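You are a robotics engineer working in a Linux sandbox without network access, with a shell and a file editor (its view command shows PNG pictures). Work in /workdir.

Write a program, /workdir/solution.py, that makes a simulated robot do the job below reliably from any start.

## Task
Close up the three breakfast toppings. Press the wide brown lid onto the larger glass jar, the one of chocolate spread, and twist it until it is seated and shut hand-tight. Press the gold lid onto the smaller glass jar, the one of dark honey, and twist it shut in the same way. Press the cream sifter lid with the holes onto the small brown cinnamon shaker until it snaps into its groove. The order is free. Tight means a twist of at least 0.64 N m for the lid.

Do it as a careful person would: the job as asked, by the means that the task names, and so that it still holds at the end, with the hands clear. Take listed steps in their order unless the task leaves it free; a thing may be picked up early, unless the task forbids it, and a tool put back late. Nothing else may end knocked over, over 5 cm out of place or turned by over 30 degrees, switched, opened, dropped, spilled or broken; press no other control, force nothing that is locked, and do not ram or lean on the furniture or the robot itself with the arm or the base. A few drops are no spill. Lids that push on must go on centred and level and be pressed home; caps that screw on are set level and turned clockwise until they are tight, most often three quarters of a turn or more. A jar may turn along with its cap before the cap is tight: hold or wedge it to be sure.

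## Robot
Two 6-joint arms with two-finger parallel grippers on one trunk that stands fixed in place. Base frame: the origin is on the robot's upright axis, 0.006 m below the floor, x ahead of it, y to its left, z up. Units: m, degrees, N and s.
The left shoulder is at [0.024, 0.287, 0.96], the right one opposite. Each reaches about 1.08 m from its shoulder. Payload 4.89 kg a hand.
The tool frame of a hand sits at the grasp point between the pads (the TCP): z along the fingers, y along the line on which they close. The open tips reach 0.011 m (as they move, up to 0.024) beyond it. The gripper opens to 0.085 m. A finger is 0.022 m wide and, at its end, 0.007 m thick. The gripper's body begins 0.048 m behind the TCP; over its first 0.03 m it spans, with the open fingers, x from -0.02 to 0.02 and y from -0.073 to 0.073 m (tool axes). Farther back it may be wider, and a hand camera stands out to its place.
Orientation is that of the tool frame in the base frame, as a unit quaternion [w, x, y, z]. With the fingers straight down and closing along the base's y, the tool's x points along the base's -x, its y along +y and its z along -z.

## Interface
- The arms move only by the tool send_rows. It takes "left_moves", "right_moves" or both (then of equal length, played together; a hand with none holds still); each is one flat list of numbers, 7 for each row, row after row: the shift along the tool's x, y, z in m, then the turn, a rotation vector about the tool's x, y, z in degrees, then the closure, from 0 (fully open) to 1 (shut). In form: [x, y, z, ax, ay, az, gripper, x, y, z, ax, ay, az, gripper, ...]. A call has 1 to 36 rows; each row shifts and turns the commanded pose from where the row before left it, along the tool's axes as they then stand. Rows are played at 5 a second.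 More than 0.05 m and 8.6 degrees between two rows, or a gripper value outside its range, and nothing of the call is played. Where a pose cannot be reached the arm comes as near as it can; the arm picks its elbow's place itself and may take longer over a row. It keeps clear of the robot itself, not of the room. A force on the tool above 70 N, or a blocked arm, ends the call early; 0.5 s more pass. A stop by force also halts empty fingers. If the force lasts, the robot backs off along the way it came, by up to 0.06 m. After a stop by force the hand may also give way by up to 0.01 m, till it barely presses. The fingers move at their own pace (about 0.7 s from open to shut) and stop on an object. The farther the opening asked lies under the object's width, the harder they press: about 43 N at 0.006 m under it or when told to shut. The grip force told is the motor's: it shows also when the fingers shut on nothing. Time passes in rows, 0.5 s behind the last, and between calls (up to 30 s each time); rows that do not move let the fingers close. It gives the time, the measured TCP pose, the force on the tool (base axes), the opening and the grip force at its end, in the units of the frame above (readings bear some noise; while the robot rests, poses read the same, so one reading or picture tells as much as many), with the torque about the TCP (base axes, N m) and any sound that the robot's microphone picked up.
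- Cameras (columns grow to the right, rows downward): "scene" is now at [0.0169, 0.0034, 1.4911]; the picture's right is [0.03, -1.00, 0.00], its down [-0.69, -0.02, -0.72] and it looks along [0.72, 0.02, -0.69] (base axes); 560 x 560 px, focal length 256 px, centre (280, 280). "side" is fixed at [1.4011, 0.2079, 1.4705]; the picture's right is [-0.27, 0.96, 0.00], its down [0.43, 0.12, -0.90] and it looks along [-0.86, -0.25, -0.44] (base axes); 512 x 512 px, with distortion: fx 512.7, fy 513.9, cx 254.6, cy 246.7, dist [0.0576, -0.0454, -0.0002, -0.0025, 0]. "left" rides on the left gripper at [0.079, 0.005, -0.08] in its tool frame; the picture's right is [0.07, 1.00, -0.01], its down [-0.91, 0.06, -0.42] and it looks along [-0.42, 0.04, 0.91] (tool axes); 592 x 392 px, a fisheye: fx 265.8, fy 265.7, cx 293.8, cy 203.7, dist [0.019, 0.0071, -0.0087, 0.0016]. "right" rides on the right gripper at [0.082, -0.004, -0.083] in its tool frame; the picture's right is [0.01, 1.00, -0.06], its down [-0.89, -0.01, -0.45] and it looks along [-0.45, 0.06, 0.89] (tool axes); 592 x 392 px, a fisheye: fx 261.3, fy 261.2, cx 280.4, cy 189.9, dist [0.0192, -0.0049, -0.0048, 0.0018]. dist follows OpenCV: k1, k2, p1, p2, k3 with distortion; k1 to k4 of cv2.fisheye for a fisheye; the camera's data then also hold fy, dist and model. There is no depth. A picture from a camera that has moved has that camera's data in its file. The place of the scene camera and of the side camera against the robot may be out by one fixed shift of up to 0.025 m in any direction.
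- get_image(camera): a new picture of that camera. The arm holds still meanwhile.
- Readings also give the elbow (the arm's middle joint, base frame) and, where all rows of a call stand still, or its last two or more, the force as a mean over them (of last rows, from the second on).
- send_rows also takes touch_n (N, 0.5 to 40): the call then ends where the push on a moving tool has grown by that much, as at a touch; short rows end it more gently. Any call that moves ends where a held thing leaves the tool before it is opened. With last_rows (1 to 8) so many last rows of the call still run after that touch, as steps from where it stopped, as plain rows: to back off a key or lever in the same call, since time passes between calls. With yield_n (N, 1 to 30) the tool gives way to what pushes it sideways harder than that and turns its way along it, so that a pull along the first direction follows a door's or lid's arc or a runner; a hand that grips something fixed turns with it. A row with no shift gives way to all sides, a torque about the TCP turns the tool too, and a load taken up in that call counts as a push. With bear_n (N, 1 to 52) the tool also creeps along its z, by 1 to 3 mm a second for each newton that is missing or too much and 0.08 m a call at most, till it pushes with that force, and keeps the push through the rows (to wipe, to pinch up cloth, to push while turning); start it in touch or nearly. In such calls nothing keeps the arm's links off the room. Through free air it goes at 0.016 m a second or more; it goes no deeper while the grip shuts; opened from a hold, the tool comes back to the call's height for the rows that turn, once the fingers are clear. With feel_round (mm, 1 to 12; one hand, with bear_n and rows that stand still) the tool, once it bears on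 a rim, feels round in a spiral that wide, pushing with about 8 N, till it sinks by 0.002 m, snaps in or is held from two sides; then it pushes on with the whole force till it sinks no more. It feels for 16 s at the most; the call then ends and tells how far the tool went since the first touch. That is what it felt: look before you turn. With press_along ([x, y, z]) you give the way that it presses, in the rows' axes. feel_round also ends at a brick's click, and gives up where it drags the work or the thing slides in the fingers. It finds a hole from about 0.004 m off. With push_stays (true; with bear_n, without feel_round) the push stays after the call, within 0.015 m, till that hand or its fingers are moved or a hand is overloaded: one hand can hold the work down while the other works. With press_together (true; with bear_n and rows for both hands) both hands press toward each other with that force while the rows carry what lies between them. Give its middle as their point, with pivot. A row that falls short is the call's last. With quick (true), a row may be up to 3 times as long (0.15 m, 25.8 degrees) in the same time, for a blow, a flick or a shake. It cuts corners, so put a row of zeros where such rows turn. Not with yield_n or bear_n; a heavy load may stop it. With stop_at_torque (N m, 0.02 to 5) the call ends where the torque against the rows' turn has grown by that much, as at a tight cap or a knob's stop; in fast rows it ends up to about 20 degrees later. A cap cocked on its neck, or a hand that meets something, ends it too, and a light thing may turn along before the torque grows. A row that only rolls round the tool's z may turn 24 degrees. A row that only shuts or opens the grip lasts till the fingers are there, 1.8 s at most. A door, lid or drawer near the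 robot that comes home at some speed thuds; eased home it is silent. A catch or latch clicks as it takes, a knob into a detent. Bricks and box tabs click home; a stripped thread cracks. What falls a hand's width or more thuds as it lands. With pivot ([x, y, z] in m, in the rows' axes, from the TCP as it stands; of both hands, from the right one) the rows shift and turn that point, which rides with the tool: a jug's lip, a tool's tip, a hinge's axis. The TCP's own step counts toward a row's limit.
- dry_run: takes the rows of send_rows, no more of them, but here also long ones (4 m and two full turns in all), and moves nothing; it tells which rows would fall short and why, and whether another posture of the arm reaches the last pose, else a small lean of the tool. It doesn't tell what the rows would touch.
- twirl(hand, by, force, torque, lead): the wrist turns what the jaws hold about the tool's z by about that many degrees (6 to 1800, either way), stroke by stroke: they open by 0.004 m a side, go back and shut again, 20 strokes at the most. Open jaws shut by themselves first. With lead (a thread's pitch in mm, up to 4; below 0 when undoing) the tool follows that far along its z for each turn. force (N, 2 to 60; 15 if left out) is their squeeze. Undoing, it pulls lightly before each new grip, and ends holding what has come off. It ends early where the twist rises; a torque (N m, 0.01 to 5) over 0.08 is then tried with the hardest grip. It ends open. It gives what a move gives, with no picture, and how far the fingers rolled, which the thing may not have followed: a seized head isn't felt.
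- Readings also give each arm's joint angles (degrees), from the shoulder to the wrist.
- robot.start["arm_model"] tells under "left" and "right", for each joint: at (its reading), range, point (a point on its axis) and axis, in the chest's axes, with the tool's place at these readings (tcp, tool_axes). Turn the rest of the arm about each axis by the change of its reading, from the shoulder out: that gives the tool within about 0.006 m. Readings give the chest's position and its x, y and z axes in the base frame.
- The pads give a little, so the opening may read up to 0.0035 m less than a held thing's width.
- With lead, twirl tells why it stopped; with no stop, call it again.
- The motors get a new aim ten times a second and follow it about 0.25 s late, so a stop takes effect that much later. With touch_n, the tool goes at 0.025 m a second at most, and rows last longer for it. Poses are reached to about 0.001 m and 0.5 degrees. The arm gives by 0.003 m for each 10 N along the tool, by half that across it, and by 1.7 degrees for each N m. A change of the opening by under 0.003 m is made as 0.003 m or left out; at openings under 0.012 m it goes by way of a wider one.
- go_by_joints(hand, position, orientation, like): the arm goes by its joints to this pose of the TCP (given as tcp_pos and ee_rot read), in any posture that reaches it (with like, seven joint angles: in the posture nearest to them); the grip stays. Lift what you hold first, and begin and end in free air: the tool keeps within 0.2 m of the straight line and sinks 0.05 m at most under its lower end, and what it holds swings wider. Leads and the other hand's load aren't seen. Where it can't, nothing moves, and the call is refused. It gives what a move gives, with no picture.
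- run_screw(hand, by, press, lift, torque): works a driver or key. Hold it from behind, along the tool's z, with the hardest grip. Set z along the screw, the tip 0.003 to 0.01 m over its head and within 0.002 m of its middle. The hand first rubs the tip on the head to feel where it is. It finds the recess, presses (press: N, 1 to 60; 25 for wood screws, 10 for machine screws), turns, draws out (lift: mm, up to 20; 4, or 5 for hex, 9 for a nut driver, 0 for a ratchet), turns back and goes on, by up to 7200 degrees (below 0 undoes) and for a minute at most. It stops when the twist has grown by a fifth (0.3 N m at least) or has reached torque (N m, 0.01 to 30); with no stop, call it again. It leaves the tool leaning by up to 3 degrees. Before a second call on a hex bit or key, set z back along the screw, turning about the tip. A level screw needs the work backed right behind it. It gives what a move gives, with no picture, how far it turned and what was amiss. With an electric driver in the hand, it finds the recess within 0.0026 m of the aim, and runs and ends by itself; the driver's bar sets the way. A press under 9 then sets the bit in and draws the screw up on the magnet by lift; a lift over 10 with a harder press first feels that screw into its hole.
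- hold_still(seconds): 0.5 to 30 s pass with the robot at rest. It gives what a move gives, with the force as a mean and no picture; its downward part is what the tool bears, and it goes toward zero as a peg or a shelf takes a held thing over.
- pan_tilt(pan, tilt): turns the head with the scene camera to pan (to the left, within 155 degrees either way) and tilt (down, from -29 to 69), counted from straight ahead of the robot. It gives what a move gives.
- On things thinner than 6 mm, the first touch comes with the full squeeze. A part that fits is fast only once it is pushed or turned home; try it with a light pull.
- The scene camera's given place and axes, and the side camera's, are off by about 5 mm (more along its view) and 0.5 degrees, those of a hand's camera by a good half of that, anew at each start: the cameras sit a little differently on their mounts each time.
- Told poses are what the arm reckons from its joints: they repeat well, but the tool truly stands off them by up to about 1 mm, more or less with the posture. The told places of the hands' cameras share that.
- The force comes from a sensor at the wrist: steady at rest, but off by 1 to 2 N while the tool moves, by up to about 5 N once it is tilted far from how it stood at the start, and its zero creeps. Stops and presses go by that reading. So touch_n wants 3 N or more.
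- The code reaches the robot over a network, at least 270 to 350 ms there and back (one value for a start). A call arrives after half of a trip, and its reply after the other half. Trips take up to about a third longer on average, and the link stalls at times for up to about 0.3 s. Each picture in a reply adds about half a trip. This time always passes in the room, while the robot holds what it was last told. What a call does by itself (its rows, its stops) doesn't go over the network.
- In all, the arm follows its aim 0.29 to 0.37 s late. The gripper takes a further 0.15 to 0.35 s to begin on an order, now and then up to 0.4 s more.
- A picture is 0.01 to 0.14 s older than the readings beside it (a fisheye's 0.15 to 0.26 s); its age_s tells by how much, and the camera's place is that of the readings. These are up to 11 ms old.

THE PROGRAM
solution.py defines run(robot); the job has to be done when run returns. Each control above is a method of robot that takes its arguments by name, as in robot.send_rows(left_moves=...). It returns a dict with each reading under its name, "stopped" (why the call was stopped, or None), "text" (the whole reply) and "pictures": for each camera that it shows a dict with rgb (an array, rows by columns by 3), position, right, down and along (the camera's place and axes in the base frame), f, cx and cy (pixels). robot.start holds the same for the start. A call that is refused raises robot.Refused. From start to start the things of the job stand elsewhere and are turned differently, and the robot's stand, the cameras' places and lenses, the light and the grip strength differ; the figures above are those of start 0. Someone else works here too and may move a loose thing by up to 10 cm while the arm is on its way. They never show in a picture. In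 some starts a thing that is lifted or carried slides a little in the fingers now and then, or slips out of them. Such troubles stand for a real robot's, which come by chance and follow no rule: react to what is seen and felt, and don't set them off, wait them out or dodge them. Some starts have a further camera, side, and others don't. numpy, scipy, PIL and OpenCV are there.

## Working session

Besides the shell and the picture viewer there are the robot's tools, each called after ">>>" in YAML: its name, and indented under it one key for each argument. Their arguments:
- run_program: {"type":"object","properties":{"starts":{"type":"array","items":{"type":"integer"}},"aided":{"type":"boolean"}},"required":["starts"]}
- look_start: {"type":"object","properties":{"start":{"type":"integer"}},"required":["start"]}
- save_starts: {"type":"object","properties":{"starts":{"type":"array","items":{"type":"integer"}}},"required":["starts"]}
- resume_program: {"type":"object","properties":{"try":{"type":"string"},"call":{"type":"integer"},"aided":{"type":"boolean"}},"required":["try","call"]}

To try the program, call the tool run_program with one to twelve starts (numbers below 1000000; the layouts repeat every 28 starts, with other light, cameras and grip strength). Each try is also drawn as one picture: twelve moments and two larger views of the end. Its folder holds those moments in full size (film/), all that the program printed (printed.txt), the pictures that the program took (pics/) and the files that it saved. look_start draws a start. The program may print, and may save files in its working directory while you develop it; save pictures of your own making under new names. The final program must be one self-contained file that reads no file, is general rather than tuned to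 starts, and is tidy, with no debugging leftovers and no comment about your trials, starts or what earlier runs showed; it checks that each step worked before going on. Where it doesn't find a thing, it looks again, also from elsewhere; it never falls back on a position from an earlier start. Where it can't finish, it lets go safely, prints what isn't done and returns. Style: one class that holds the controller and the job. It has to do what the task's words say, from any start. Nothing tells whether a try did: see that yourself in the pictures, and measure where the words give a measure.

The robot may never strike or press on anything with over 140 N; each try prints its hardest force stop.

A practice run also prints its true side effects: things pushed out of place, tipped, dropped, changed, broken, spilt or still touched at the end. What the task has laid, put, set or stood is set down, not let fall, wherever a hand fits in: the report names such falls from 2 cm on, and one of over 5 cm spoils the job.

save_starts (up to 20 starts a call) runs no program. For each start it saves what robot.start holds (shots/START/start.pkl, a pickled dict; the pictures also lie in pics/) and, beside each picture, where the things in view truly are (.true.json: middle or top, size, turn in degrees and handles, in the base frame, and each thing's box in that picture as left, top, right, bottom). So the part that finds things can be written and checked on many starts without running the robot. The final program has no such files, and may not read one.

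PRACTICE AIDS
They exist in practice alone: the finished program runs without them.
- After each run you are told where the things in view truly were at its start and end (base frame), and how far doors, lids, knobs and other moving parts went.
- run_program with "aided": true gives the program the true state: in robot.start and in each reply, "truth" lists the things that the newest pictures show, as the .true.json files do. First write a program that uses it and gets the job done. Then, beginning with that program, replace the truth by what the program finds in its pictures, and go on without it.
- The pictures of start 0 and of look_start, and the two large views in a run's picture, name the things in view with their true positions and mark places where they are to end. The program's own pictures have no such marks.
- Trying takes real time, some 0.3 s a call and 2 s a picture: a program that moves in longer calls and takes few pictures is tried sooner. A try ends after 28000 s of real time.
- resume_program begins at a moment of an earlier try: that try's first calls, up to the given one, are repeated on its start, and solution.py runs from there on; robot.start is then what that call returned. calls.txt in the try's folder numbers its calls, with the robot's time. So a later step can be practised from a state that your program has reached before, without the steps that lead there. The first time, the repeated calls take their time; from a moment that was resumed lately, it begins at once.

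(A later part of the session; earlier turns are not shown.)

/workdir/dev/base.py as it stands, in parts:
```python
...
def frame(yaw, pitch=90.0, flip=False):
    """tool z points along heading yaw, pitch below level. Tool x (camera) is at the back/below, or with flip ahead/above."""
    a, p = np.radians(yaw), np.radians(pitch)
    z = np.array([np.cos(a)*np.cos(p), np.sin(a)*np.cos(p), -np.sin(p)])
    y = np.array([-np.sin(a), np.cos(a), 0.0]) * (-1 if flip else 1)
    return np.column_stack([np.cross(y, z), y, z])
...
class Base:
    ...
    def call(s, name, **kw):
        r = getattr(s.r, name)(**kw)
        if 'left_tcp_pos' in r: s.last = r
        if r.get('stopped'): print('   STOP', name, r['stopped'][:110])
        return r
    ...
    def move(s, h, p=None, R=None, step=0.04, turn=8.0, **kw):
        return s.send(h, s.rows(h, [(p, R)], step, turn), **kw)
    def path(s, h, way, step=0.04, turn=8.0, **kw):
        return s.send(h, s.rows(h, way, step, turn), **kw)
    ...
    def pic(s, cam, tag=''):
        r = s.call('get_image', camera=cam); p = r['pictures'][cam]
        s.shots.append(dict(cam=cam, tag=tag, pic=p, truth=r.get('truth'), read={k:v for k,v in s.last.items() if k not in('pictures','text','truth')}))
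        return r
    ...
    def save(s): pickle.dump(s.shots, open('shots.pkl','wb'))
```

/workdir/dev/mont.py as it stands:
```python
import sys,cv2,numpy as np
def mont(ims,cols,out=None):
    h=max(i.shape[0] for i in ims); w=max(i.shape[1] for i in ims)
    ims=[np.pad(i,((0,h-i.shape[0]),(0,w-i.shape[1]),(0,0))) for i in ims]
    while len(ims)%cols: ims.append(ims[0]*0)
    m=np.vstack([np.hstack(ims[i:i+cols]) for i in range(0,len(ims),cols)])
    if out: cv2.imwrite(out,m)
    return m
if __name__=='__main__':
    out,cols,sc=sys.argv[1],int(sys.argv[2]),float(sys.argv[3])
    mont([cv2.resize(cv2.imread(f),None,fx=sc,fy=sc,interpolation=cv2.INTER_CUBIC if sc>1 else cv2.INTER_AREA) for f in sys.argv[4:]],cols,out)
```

View /workdir/out/a.png

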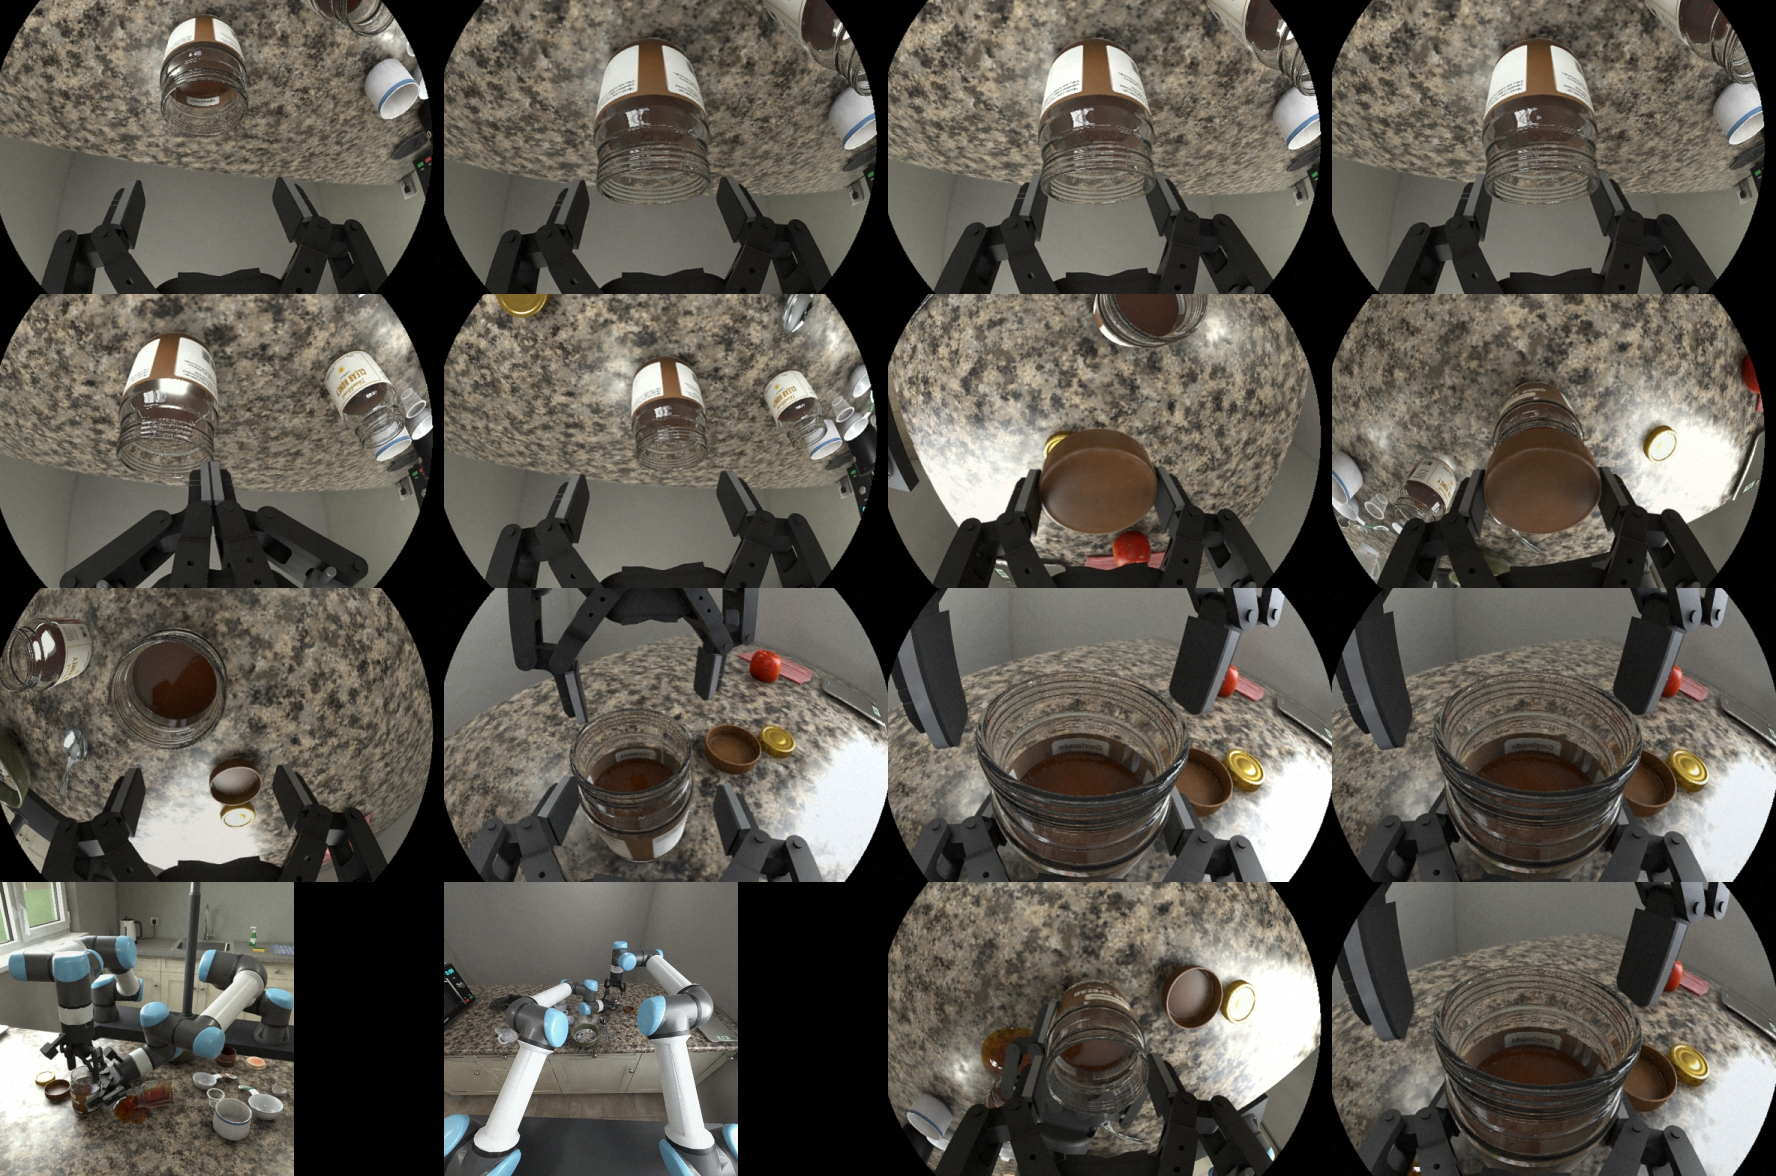

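```bash
cd /workdir; cat > dev/cam.py <<'E'
import numpy as np,cv2,pickle,sys
from scipy.spatial.transform import Rotation as Rot
from mont import mont
np.set_printoptions(precision=4,suppress=True,linewidth=200)
def proj(p,X):
    d=X-p['position']; c=np.stack([d@p['right'],d@p['down'],d@p['along']],-1)
    if p.get('model')!='fisheye': return np.stack([p['cx']+p['f']*c[...,0]/c[...,2],p['cy']+p['f']*c[...,1]/c[...,2]],-1)
    r=np.hypot(c[...,0],c[...,1])+1e-12; th=np.arctan2(r,c[...,2]); k=p['dist']
    td=th*(1+k[0]*th**2+k[1]*th**4+k[2]*th**6+k[3]*th**8)
    return np.stack([p['cx']+p['f']*td*c[...,0]/r,p['cy']+p['fy']*td*c[...,1]/r],-1)
def tool(s,h=None):
    h=h or s['cam']; w,x,y,z=s['read'][h+'_ee_rot']; return np.array(s['read'][h+'_tcp_pos']),Rot.from_quat([x,y,z,w]).as_matrix()
def circ(c,r,n=60):
    a=np.linspace(0,2*np.pi,n,endpoint=False); return np.array(c)+r*np.stack([np.cos(a),np.sin(a),0*a],-1)
E
cd dev; python3 - <<'E'
from cam import *
ims=[]
for run,i,dz in (('005_start0',7,0.0225),('005_start0',8,0.0225),('003_start1',7,0.023)):
    s=pickle.load(open(f'../runs/{run}/shots.pkl','rb'))[i]; P,R=tool(s)
    im=cv2.resize(s['pic']['rgb'][...,::-1],None,fx=2.5,fy=2.5,interpolation=cv2.INTER_CUBIC)
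    for z in (0,0.02):
        for u in proj(s['pic'],circ(P+[0,0,z-dz],0.0367)): cv2.circle(im,tuple(int(v) for v in (u+.5)*2.5),1,(0,255,0),-1)
    ims.append(im[380:900,430:1000]); print(s['read']['right_finger_gap'])
mont(ims,3,'../out/a.png')
E
```

```text
0.0723
0.0723
0.0727
```

View /workdir/out/a.png

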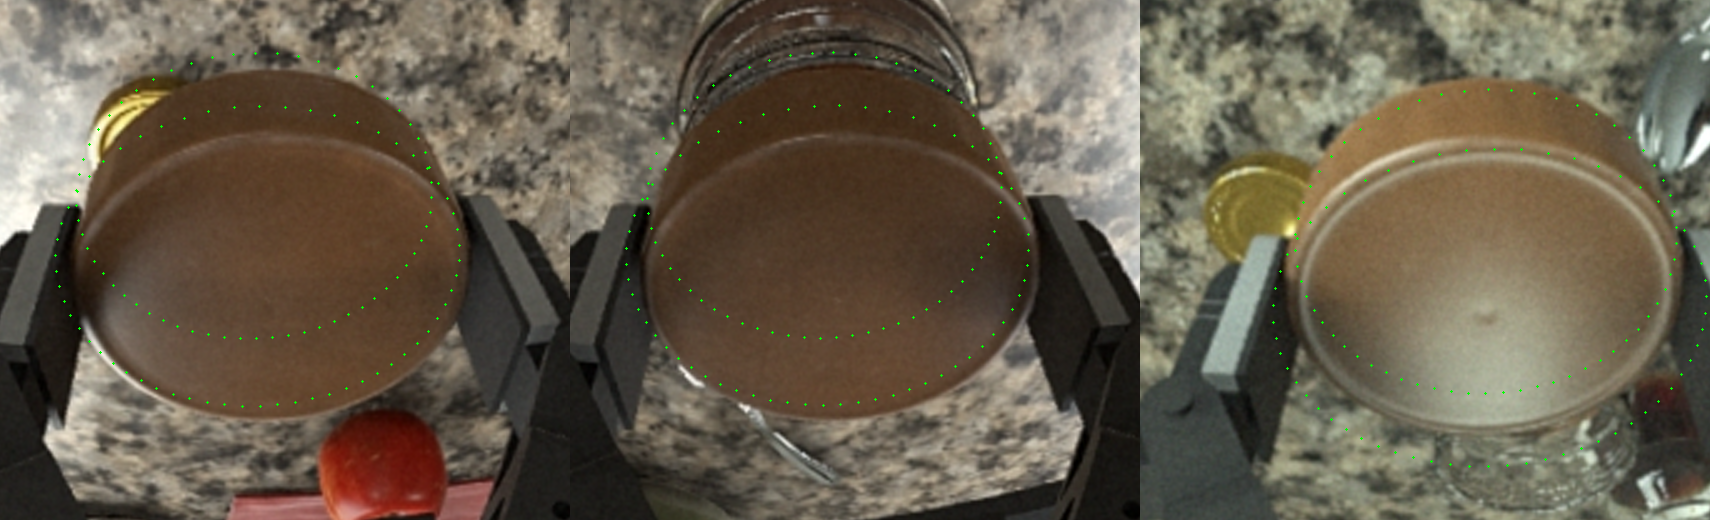

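```bash
cd /workdir
cat > dev/e5.py <<'E'
BASE={'left':np.array([0.06,0.42]),'right':np.array([0.06,-0.42])}
def leaned(h,xy,yaw,lean):
    d=np.array(xy)-BASE[h]; d/=np.linalg.norm(d)
    return Rot.from_rotvec(np.radians(lean)*np.array([d[1],-d[0],0])).as_matrix()@frame(yaw)
def run(robot):
    s = Base(robot); T={}
    def note(r):
        for t in r['truth']:
            n=t['name']
            if n=='lid': n='brown' if t['size'][0]>0.067 else 'gold'
            T[n]=t
    note(robot.start)
    for c,p in robot.start['pictures'].items():
        s.shots.append(dict(cam=c,tag='start',pic=p,truth=robot.start['truth'],read={k:v for k,v in s.last.items() if k not in('pictures','text','truth')}))
    z0=T['honey jar']['foot_top_z'][0]
    def go(h,x,y,z,yaw,lean,tag):
        s.move(h,[x,y,z0+z],leaned(h,(x,y),yaw,lean),step=0.048,turn=8.4)
        if tag: note(s.pic(h,tag))
    s.call('pan_tilt',pan=0,tilt=42)
    go('left',0.42,0.42,0.34,0,0,None); go('right',0.42,-0.42,0.34,0,0,None); note(s.pic('scene','scene'))
    for v in ((0.52,0.14,0.15,70,0),(0.48,0.30,0.20,0,0),(0.60,0.30,0.19,-80,0),(0.70,0.14,0.19,-150,20)): go('left',*v,'survey')
    x,y,_=T['sifter lid']['centre']; go('left',x,y,0.16,-40,0,None); go('left',x,y,0.125,-20,0,'sifter')
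    x,y,_=T['cinnamon shaker']['centre']; go('left',x+0.07,y,0.11,0,0,'shaker')
    go('left',0.42,0.42,0.3,0,0,None)
    for v in ((0.52,-0.33,0.20,0,0),(0.60,-0.08,0.16,-50,0),(0.76,0.0,0.20,15,10),(0.72,-0.32,0.16,70,0),(0.83,-0.2,0.19,135,15),(0.85,0.0,0.19,165,35)): go('right',*v,'survey')
    for n in ('choc spread jar','honey jar'):
        x,y,_=T[n]['centre']; d=np.hypot(x-0.06,y+0.42)
        go('right',x-0.04,y,0.15,160,float(np.clip((d-0.76)*200,0,40)),n)
    for n,yaw in (('gold',80),('brown',10)):
        x,y,_=T[n]['centre']; go('right',x,y,0.15,yaw,0,n)
    s.save()
E
cat dev/base.py dev/e5.py > solution.py
```

```text
(no output)
```

>>> run_program:
  starts: [28,31,33,40]
  aided: true

```text
start 28: the program ran to its end; ended at 61 s after 38 calls; force stops 0; side effects: none; picture: runs/006_start28/film.png
truly, at the start (base frame, m): cinnamon shaker middle [0.513, 0.22, 0.939], turned 12.0 degrees; choc spread jar middle [0.908, -0.032, 0.971], turned 110.0 degrees; honey jar middle [0.774, 0.035, 0.964], turned -3.0 degrees; breakfast bowl middle [0.515, 0.046, 0.949], turned 36.0 degrees; spoon middle [0.618, -0.064, 0.924], turned 13.0 degrees; sifter lid middle [0.497, 0.317, 0.923], turned -3.0 degrees; lid middle [0.661, -0.237, 0.926], turned 0.0 degrees
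truly, at the end (base frame, m): cinnamon shaker middle [0.513, 0.22, 0.939], turned 12.0 degrees; choc spread jar middle [0.908, -0.032, 0.971], turned 110.0 degrees; honey jar middle [0.774, 0.035, 0.964], turned -3.0 degrees; lid middle [0.661, -0.237, 0.926], turned 0.0 degrees; lid middle [0.764, -0.308, 0.923], turned -1.0 degrees; spoon middle [0.618, -0.064, 0.924], turned 13.0 degrees; glass measuring jug middle [0.502, 0.475, 0.963], turned 1.0 degrees; sifter lid middle [0.497, 0.317, 0.923], turned -3.0 degrees; breakfast bowl middle [0.515, 0.046, 0.949], turned 36.0 degrees; eggshell middle [0.639, 0.373, 0.929], turned 24.0 degrees; eggshell middle [0.668, 0.437, 0.937], turned 1.0 degrees; pantry cupboard drawer middle [0.707, 0.005, 0.783], slid to 0.0 (shut 0.0, open 0.445); canister lid middle [0.742, 0.521, 1.05], turned 42.0 degrees; apple middle [0.878, -0.532, 0.949], turned 41.0 degrees; oats canister middle [0.742, 0.521, 0.975], turned 42.0 degrees; half-cup measure middle [0.7, 0.308, 0.932], turned -150.0 degrees
truly, parts that move: pantry cupboard drawer slides from 0 (shut) to 445 (open) mm: 0 at the start, 0 to 0 on the way, 0 at the end; top utensil unit drawer slides from 0 (shut) to 445 (open) mm: 0 at the start, 0 to 0 on the way, 0 at the end

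start 31: the program ran to its end; ended at 61 s after 38 calls; force stops 0; side effects: none; picture: runs/006_start31/film.png
truly, at the start (base frame, m): cinnamon shaker middle [0.469, 0.183, 0.933], turned -27.0 degrees; choc spread jar middle [0.445, -0.241, 0.964], turned -29.0 degrees; honey jar middle [0.673, -0.241, 0.957], turned -35.0 degrees; lid middle [0.559, -0.309, 0.919], turned 0.0 degrees; breakfast bowl middle [0.468, 0.005, 0.943], turned -58.0 degrees; spoon middle [0.553, -0.081, 0.918], turned 37.0 degrees; lid middle [0.73, -0.342, 0.916], turned -1.0 degrees; quarter-cup measure middle [0.603, 0.106, 0.921], turned -180.0 degrees; sifter lid middle [0.518, 0.268, 0.917], turned -9.0 degrees
truly, at the end (base frame, m): cinnamon shaker middle [0.469, 0.183, 0.933], turned -27.0 degrees; choc spread jar middle [0.445, -0.241, 0.964], turned -29.0 degrees; honey jar middle [0.673, -0.241, 0.957], turned -35.0 degrees; lid middle [0.559, -0.309, 0.919], turned 0.0 degrees; lid middle [0.73, -0.342, 0.916], turned -1.0 degrees; spoon middle [0.553, -0.081, 0.918], turned 37.0 degrees; glass measuring jug middle [0.533, 0.419, 0.957], turned -44.0 degrees; sifter lid middle [0.518, 0.268, 0.917], turned -9.0 degrees; apple middle [0.758, -0.564, 0.94], turned -11.0 degrees; breakfast bowl middle [0.468, 0.005, 0.943], turned -58.0 degrees; eggshell middle [0.621, 0.311, 0.923], turned 32.0 degrees; pantry cupboard drawer middle [0.655, -0.079, 0.777], slid to 0.0 (shut 0.0, open 0.445); eggshell middle [0.67, 0.354, 0.931], turned -6.0 degrees; canister lid middle [0.771, 0.489, 1.044], turned -5.0 degrees; half-cup measure middle [0.637, 0.211, 0.926], turned -162.0 degrees; oats canister middle [0.771, 0.489, 0.968], turned -5.0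 degrees
truly, parts that move: pantry cupboard drawer slides from 0 (shut) to 445 (open) mm: 0 at the start, 0 to 0 on the way, 0 at the end; top utensil unit drawer slides from 0 (shut) to 445 (open) mm: 0 at the start, 0 to 0 on the way, 0 at the end

start 33: the program ran to its end; ended at 64 s after 38 calls; force stops 0; side effects: none; picture: runs/006_start33/film.png
truly, at the start (base frame, m): cinnamon shaker middle [0.522, 0.203, 0.937], turned 110.0 degrees; choc spread jar middle [0.735, -0.177, 0.969], turned -87.0 degrees; honey jar middle [0.879, -0.248, 0.962], turned -169.0 degrees; breakfast bowl middle [0.535, 0.027, 0.947], turned -32.0 degrees; sifter lid middle [0.53, 0.319, 0.921], turned -10.0 degrees; lid middle [0.561, -0.283, 0.924], turned -1.0 degrees; quarter-cup measure middle [0.652, 0.085, 0.925], turned 130.0 degrees; spoon middle [0.58, -0.089, 0.922], turned 8.0 degrees; eggshell middle [0.671, 0.321, 0.927], turned -52.0 degrees; half-cup measure middle [0.711, 0.221, 0.93], turned -150.0 degrees; small plastic cup middle [0.746, 0.123, 0.932], turned -7.0 degrees; glass measuring jug middle [0.593, 0.453, 0.961], turned 49.0 degrees; lid middle [0.703, -0.322, 0.921], turned -6.0 degrees; eggshell middle [0.716, 0.367, 0.934], turned -7.0 degrees
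truly, at the end (base frame, m): cinnamon shaker middle [0.522, 0.203, 0.937], turned 110.0 degrees; choc spread jar middle [0.735, -0.177, 0.969], turned -87.0 degrees; honey jar middle [0.879, -0.248, 0.962], turned -169.0 degrees; lid middle [0.561, -0.283, 0.924], turned -1.0 degrees; lid middle [0.703, -0.322, 0.921], turned -6.0 degrees; spoon middle [0.58, -0.089, 0.922], turned 8.0 degrees; glass measuring jug middle [0.593, 0.453, 0.961], turned 49.0 degrees; sifter lid middle [0.53, 0.319, 0.921], turned -10.0 degrees; breakfast bowl middle [0.535, 0.027, 0.947], turned -32.0 degrees; pantry cupboard drawer middle [0.694, -0.066, 0.781], slid to 0.0 (shut 0.0, open 0.445); apple middle [0.767, -0.584, 0.947], turned -21.0 degrees; quarter-cup measure middle [0.652, 0.085, 0.925], turned 130.0 degrees; eggshell middle [0.671, 0.321, 0.927], turned -52.0 degrees; eggshell middle [0.716, 0.367, 0.934], turned -7.0 degrees; kitchen scale middle [0.515, -0.691, 0.923], turned -143.0 degrees; canister lid middle [0.819, 0.501, 1.048], turned -6.0 degrees
truly, parts that move: kitchen scale tare button slides from 0 (shut) to 2 (open) mm: -0 at the start, -0 to -0 on the way, -0 at the end; pantry cupboard drawer slides from 0 (shut) to 445 (open) mm: 0 at the start, 0 to 0 on the way, 0 at the end; top utensil unit drawer slides from 0 (shut) to 445 (open) mm: 0 at the start, 0 to 0 on the way, 0 at the end

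start 40: the program ran to its end; ended at 61 s after 38 calls; force stops 0; side effects: none; picture: runs/006_start40/film.png
truly, at the start (base frame, m): cinnamon shaker middle [0.477, 0.273, 0.937], turned 34.0 degrees; choc spread jar middle [0.858, -0.112, 0.969], turned 145.0 degrees; honey jar middle [0.867, 0.12, 0.962], turned -83.0 degrees; breakfast bowl middle [0.539, 0.123, 0.947], turned 36.0 degrees; lid middle [0.568, -0.191, 0.924], turned 5.0 degrees; sifter lid middle [0.482, 0.383, 0.921], turned -2.0 degrees; spoon middle [0.612, -0.039, 0.922], turned 43.0 degrees; quarter-cup measure middle [0.662, 0.17, 0.925], turned 139.0 degrees; half-cup measure middle [0.641, 0.3, 0.93], turned -144.0 degrees; lid middle [0.703, -0.222, 0.921], turned 3.0 degrees; small plastic cup middle [0.734, 0.22, 0.932], turned 36.0 degrees; eggshell middle [0.61, 0.425, 0.927], turned 0.0 degrees; glass measuring jug middle [0.475, 0.516, 0.961], turned 21.0 degrees
truly, at the end (base frame, m): cinnamon shaker middle [0.477, 0.273, 0.937], turned 34.0 degrees; choc spread jar middle [0.858, -0.112, 0.969], turned 145.0 degrees; honey jar middle [0.867, 0.12, 0.962], turned -83.0 degrees; lid middle [0.568, -0.191, 0.924], turned 5.0 degrees; lid middle [0.703, -0.222, 0.921], turned 3.0 degrees; spoon middle [0.612, -0.039, 0.922], turned 43.0 degrees; glass measuring jug middle [0.475, 0.516, 0.961], turned 21.0 degrees; sifter lid middle [0.482, 0.383, 0.921], turned -2.0 degrees; breakfast bowl middle [0.539, 0.123, 0.947], turned 36.0 degrees; eggshell middle [0.61, 0.425, 0.927], turned 0.0 degrees; eggshell middle [0.657, 0.46, 0.936], turned 1.0 degrees; pantry cupboard drawer middle [0.701, 0.029, 0.781], slid to 0.0 (shut 0.0, open 0.445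); half-cup measure middle [0.641, 0.3, 0.93], turned -144.0 degrees; quarter-cup measure middle [0.662, 0.17, 0.925], turned 139.0 degrees; canister lid middle [0.761, 0.59, 1.048], turned 6.0 degrees
truly, parts that move: pantry cupboard drawer slides from 0 (shut) to 445 (open) mm: 0 at the start, 0 to 0 on the way, 0 at the end; top utensil unit drawer slides from 0 (shut) to 445 (open) mm: 0 at the start, 0 to 0 on the way, 0 at the end
```

```bash
cd /workdir; ls runs; cat runs/00[6-9]*/printed.txt
```

```text
002_start0
003_start1
004_start1
005_start0
006_start28
006_start31
006_start33
006_start40
```

```bash
cd /workdir; python3 - <<'E'
import cv2,sys,pickle,numpy as np
sys.path.insert(0,'dev')
from mont import mont
S=pickle.load(open('runs/006_start40/shots.pkl','rb'))
mont([cv2.resize(s['pic']['rgb'][...,::-1],(444,294),interpolation=cv2.INTER_AREA) for s in S if s['tag'] not in('start','scene')],4,'out/a.png')
E
```

```text
(no output)
```

View /workdir/out/a.png

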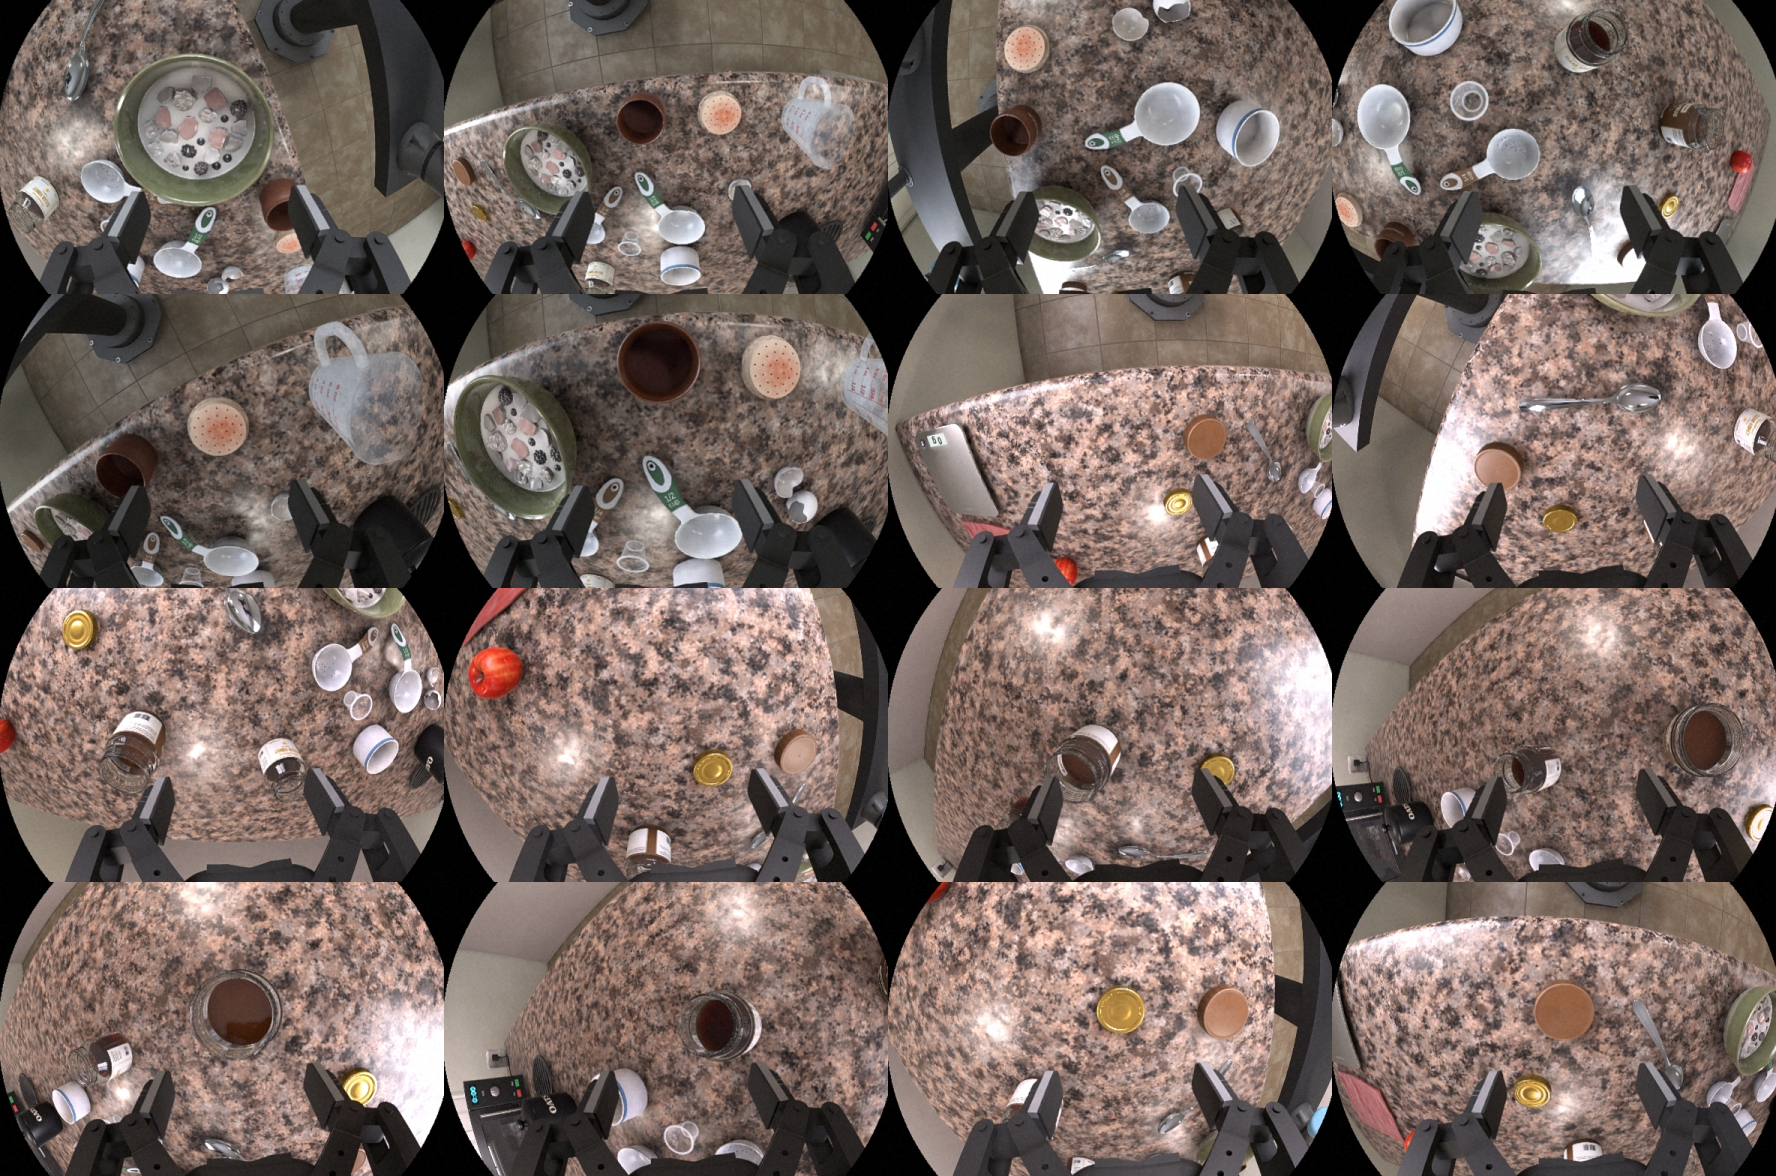

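```bash
cd /workdir; cat > dev/p1_cam.py <<'E'
"""Closes the chocolate-spread jar, the honey jar and the cinnamon shaker.

The hand cameras are calibrated on the speckled counter, which also gives the counter's height
and a map of what stands on it. Each jar is held from the side by the left hand while the right
hand sets its lid on and twists it tight. The sifter lid is pressed on until it snaps.
Lengths are in metres and angles in degrees.
"""
import itertools
from types import SimpleNamespace

import cv2
import numpy as np
from scipy import ndimage
from scipy.optimize import least_squares, minimize
from scipy.spatial.transform import Rotation

HANDS = ("left", "right")
UP = np.array([0.0, 0.0, 1.0])
FULL_GAP = 0.085


# ---------------------------------------------------------------- geometry

def turned(vector):
    """Rotation matrix of a rotation vector."""
    return Rotation.from_rotvec(np.asarray(vector, float), degrees=True).as_matrix()


def turn_between(first, second):
    """Rotation vector, in the first frame's axes, that leads to the second frame."""
    return Rotation.from_matrix(first.T @ second).as_rotvec(degrees=True)


def toward(heading):
    """Level unit vector of a heading."""
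    angle = np.radians(heading)
    return np.stack([np.cos(angle), np.sin(angle), np.zeros_like(angle)], -1)


def heading_of(vector):
    return float(np.degrees(np.arctan2(vector[1], vector[0])))


def top_frame(heading):
    """Fingers straight down; the camera sits behind the hand and looks toward the heading."""
    return np.column_stack([-toward(heading), toward(heading + 90.0), -UP])


def side_frame(heading, pitch):
    """Fingers toward the heading and below level by the pitch; the camera is on top."""
    along = toward(heading) * np.cos(np.radians(pitch)) - UP * np.sin(np.radians(pitch))
    across = toward(heading - 90.0)
    return np.column_stack([np.cross(across, along), across, along])


def box_points(xs, ys, zs, spacing):
    """Points that fill a box."""
    lines = [np.linspace(a, b, int(np.ceil(abs(b - a) / spacing)) + 1) for a, b in (xs, ys, zs)]
    return np.stack(np.meshgrid(*lines, indexing="ij"), -1).reshape(-1, 3)


def tip_reach(gap):
    """How far the fingertips reach beyond the TCP at an opening."""
    return float(np.interp(gap, [0.0, 0.045, 0.06, 0.07, 0.0765, 0.085],
                           [0.024, 0.0225, 0.0198, 0.017, 0.0146, 0.011]))


def gripper_boxes(gap):
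    """The gripper as boxes in the tool frame: palm, then pad and links of each finger."""
    half, tip = gap / 2, tip_reach(gap)
    boxes = [((-0.02, 0.02), (-0.042, 0.042), (-0.09, -0.046))]
    for side in (-1, 1):
        boxes += [((-0.011, 0.011), (side * half, side * (half + 0.013)), (tip - 0.038, tip)),
                  ((-0.018, 0.018), (side * half, side * (half + 0.03)), (-0.09, tip - 0.04)),
                  ((-0.019, 0.019), (side * (half - 0.012), side * half), (-0.09, tip - 0.05))]
    return boxes


def level_grid(xs, ys, z):
    """Points of a level grid; rows follow x and columns y."""
    x, y = np.meshgrid(xs, ys, indexing="ij")
    return np.stack([x, y, np.full_like(x, z)], -1).astype(np.float32)


# ---------------------------------------------------------------- cameras

def lens_curve(view, angle):
    square = angle * angle
    k = view.dist
    return angle * (1 + square * (k[0] + square * (k[1] + square * (k[2] + square * k[3]))))


def project(view, points):
    """Pixels at which a view shows points of the base frame."""
    kind = points.dtype
    local = (points - view.position.astype(kind)) @ view.axes.astype(kind)
    off = np.hypot(local[..., 0], local[..., 1]) + 1e-9
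    angle = np.minimum(np.arctan2(off, local[..., 2]), 1.45)
    bent = np.tan(angle) if view.dist is None else lens_curve(view, angle)
    return view.centre.astype(kind) + view.focal.astype(kind) * local[..., :2] * (bent / off)[..., None]


def rays(view, pixels):
    """Unit rays of pixels, in the camera's own axes."""
    flat = (pixels - view.centre) / view.focal
    bent = np.linalg.norm(flat, axis=-1, keepdims=True) + 1e-9
    angle = np.arctan(bent)
    if view.dist is not None:
        for _ in range(8):
            angle += bent - lens_curve(view, angle)
    return np.concatenate([flat / bent * np.sin(angle), np.cos(angle)], -1)


def sample(image, pixels):
    """Values of an image at pixels that come as a two-dimensional array."""
    return cv2.remap(image, pixels.astype(np.float32), None, cv2.INTER_LINEAR)


def make_view(camera, picture, tcp=None, tool=None, gap=None):
    """A picture with its camera's data and a mask of the pixels that show the room."""
    fisheye = picture.get("model") == "fisheye"
    view = SimpleNamespace(
        camera=camera, rgb=np.asarray(picture["rgb"], np.float32), tcp=tcp, tool=tool, gap=gap,
        told_position=np.array(picture["position"], float),
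        told_axes=np.column_stack([picture["right"], picture["down"], picture["along"]]),
        focal=np.array([picture["f"], picture.get("fy", picture["f"])], float),
        centre=np.array([picture["cx"], picture["cy"]], float),
        dist=[float(k) for k in picture["dist"]] if fisheye else None)
    correct_view(view, np.zeros(6))
    return view


def corrected_pose(view, mount):
    """The camera's place and axes with the shift and turn of its mount applied."""
    return view.told_position + view.told_axes @ mount[:3], view.told_axes @ turned(mount[3:])


def correct_view(view, mount):
    view.position, view.axes = corrected_pose(view, mount)
    seen = np.ones(view.rgb.shape[:2], np.uint8)
    if view.dist is not None:
        rows, columns = np.indices(seen.shape)
        off_centre = np.hypot(columns - view.centre[0], rows - view.centre[1]) / view.focal[0]
        seen[off_centre > 1.09] = 0
    if view.tcp is not None:
        for box in gripper_boxes(view.gap):
            corners = project(view, view.tcp + box_points(*box, 0.02) @ view.tool.T)
            cv2.fillConvexPoly(seen, cv2.convexHull(corners.round().astype(np.int32)), 0)
    margin = 5 if mount.any() else 21
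    view.seen = cv2.erode(seen, np.ones((margin, margin), np.uint8), borderValue=0).astype(np.float32)


def blur(image, sigma):
    return cv2.GaussianBlur(image, (0, 0), sigma)


def speckle(view, grid, fine, coarse):
    """The counter's pattern on a level grid as a view shows it, and where it shows it."""
    pixels = project(view, grid)
    shade = np.log(sample(view.rgb.mean(2), pixels) + 25.0)
    distance = np.linalg.norm(grid - view.position.astype(np.float32), axis=-1)
    steep = view.position[2] - grid[..., 2] > 0.4 * distance
    return blur(shade, fine) - blur(shade, coarse), (sample(view.seen, pixels) > 0.99) & steep


def rough_counter_height(views):
    """The level at which the views agree best on what they show."""
    lowest = min(view.position[2] for view in views)
    levels = np.arange(lowest - 0.65, lowest - 0.15, 0.004)
    scores = []
    for level in levels:
        grid = level_grid(np.arange(0.35, 0.9, 0.004), np.arange(-0.5, 0.5, 0.004), level)
        patterns = [speckle(view, grid, 1.2, 5.0) for view in views]
        signs = [np.tanh(pattern / 0.05) * ndimage.binary_erosion(shown, iterations=4)
                 for pattern, shown in patterns]
        scores.append(sum((a * b).sum() for a, b in itertools.combinations(signs, 2)))
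    return float(levels[np.argmax(scores)])


def match_counter(views, level, search):
    """Spots of the counter that two views both show, as (view, view, rays, rays)."""
    cell, half = 0.00125, 12
    grid = level_grid(np.arange(0.33, 1.05, cell), np.arange(-0.62, 0.62, cell), level)
    patterns = [speckle(view, grid, 0.9, 5.0) for view in views]
    reach = half + search
    inside = [ndimage.minimum_filter(shown, 2 * reach + 1, mode="constant") for _, shown in patterns]
    matches = []
    for i, j in itertools.combinations(range(len(views)), 2):
        pairs = []
        for row, column in np.argwhere((inside[i] & inside[j])[::20, ::20]) * 20:
            patch = patterns[i][0][row - half:row + half + 1, column - half:column + half + 1]
            field = patterns[j][0][row - reach:row + reach + 1, column - reach:column + reach + 1]
            fit = cv2.matchTemplate(field, patch, cv2.TM_CCOEFF_NORMED)
            _, best, _, (c, r) = cv2.minMaxLoc(fit)
            if best > 0.8 and 0 < r < 2 * search and 0 < c < 2 * search:
                shift = [r - search + peak_offset(*fit[r - 1:r + 2, c]),
                         c - search + peak_offset(*fit[r, c - 1:c + 2]), 0.0]
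                pairs.append((grid[row, column], grid[row, column] + cell * np.array(shift)))
        if len(pairs) >= 6:
            pairs = np.array(pairs, float)
            matches.append((i, j, rays(views[i], project(views[i], pairs[:, 0])),
                            rays(views[j], project(views[j], pairs[:, 1]))))
    return matches


def peak_offset(before, peak, after):
    """Where a parabola through three neighbouring values peaks, in steps from the middle one."""
    return 0.5 * (before - after) / np.minimum(before - 2 * peak + after, -1e-9)


def calibrate(views, level):
    """Fits both camera mounts and the counter's height; also gives the median misfit."""
    def misfits(values):
        poses = []
        for view, play in zip(views, values[13:].reshape(-1, 3)):
            first = 6 * HANDS.index(view.camera)
            position, axes = corrected_pose(view, values[first:first + 6] * scale)
            poses.append((position + 0.001 * play, axes))

        def on_counter(index, directions):
            position, axes = poses[index]
            lines = directions @ axes.T
            return position[:2] + lines[:, :2] * (0.001 * values[12] - position[2]) / lines[:, 2:]

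        errors = [(on_counter(i, a) - on_counter(j, b)).ravel() / 0.0004 for i, j, a, b in matches]
        return np.concatenate(errors)

    def cost(values):
        errors = misfits(values)
        return np.concatenate([np.sign(errors) * np.sqrt(np.log1p(errors ** 2)),
                               values[:12] * 1.0, values[13:] * 8.0])

    scale = np.array([0.001] * 3 + [0.1] * 3)
    values = np.concatenate([np.zeros(12), [1000 * level], np.zeros(3 * len(views))])
    for search in (18, 4):
        matches = match_counter(views, level, search)
        if not matches:
            return None, level, np.inf
        values = least_squares(cost, values, max_nfev=30).x
        level = 0.001 * values[12]
        mounts = {hand: values[6 * i:6 * i + 6] * scale for i, hand in enumerate(HANDS)}
        for view in views:
            correct_view(view, mounts[view.camera])
    return mounts, level, 0.0004 * float(np.median(np.abs(misfits(values))))
E
cat > dev/data.py <<'E'
import pickle,glob,os,time,sys
from p1_cam import *
from mont import mont
np.set_printoptions(precision=4,suppress=True,linewidth=200)
NAMES={'choc spread jar':'choc','honey jar':'honey','cinnamon shaker':'shaker','sifter lid':'sifter'}
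def tname(t):
    if t['name']=='lid': return 'brown' if max(t['size'])>0.067 else 'gold'
    return NAMES.get(t['name'],t['name'])
def load(d,cal=True):
    S=pickle.load(open(d+'/shots.pkl','rb')); V=[]; T={}
    for s in S:
        for t in s['truth'] or []: T[tname(t)]=t
        h=s['cam']
        if h=='side': continue
        if h in HANDS:
            w,x,y,z=s['read'][h+'_ee_rot']
            v=make_view(h,s['pic'],np.array(s['read'][h+'_tcp_pos']),Rotation.from_quat([x,y,z,w]).as_matrix(),s['read'][h+'_finger_gap'])
        else: v=make_view(h,s['pic'])
        v.tag=s['tag']; v.truth={tname(t):t for t in s['truth'] or []}; V.append(v)
    if not cal: return V,T
    if not os.path.exists(d+'/cal.pkl'):
        z=rough_counter_height([v for v in V if v.tag=='start'])
        pickle.dump(calibrate([v for v in V if v.tag=='survey'],z),open(d+'/cal.pkl','wb'))
    m,z,e=pickle.load(open(d+'/cal.pkl','rb'))
    for v in V:
        if v.camera in HANDS: correct_view(v,m[v.camera])
    return V,T,z
def bgr(a): return np.clip(a[...,::-1],0,255).astype('u1').copy()
E
cd dev; cat > t1.py <<'E'
from data import *
for d in sorted(glob.glob('../runs/006_*')):
    V,T=load(d,False); t=time.time()
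    z=rough_counter_height([v for v in V if v.tag=='start']); t1=time.time()
    m,z1,e=calibrate([v for v in V if v.tag=='survey'],z)
    print(d,T['honey']['foot_top_z'][0],round(z,4),round(z1,4),round(e*1000,3),m,round(t1-t,1),round(time.time()-t1,1))
    V,T=load(d,False)
    m,z1,e=calibrate([v for v in V if v.tag not in('start','scene')],z); print('     all',round(z1,4),round(e*1000,3),m)
ims=[bgr(v.rgb*(0.5+0.5*v.seen[...,None])+(1-v.seen[...,None])*[0,80,0]) for v in V if v.tag in('sifter','gold')]
mont(ims,2,'../out/a.png')
E
python3 t1.py
```

```text
../runs/006_start28 0.916 0.9264 0.9146 0.143 {'left': array([ 0.0009,  0.0036, -0.0045, -0.0601, -0.1055,  0.2401]), 'right': array([ 0.0025, -0.0005, -0.0015, -0.236 , -0.1298,  0.0645])} 2.7 2.8
     all 0.9146 0.14 {'left': array([ 0.0008,  0.0035, -0.0044, -0.0708, -0.1002,  0.2478]), 'right': array([ 0.0025, -0.0004, -0.0016, -0.2078, -0.1499,  0.0666])}
../runs/006_start31 0.909 0.9226 0.91 0.176 {'left': array([ 0.0034,  0.0006, -0.0001, -0.0176,  0.0995, -0.3391]), 'right': array([ 0.0014, -0.    ,  0.0057, -0.2742,  0.124 , -0.2583])} 2.6 3.0
     all 0.9098 0.189 {'left': array([ 0.0034,  0.0004, -0.    , -0.0163,  0.0927, -0.3412]), 'right': array([ 0.0014, -0.0004,  0.0058, -0.3242,  0.1298, -0.2356])}
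../runs/006_start33 0.914 0.9343 0.913 0.133 {'left': array([ 0.0014, -0.0022, -0.0012, -0.3531, -0.0076,  0.1184]), 'right': array([-0.0009,  0.0027,  0.0013, -0.0344, -0.2217, -0.2612])} 2.6 2.6
     all 0.9131 0.132 {'left': array([ 0.0014, -0.0022, -0.0013, -0.3622, -0.0135,  0.1207]), 'right': array([-0.0009,  0.0028,  0.0011, -0.0177, -0.2383, -0.2611])}
../runs/006_start40 0.914 0.9196 0.9116 0.167 {'left': array([ 0.0032, -0.0018,  0.0022, -0.3018,  0.2242,  0.2436]), 'right': array([ 0.0007, -0.0011, -0.0025,  0.0698,  0.1291,  0.0404])} 2.6 3.2
     all 0.9118 0.152 {'left': array([ 0.0034, -0.0017,  0.002 , -0.3053,  0.2072,  0.2253]), 'right': array([ 0.0007, -0.0011, -0.0027,  0.0537,  0.1193,  0.0316])}
```

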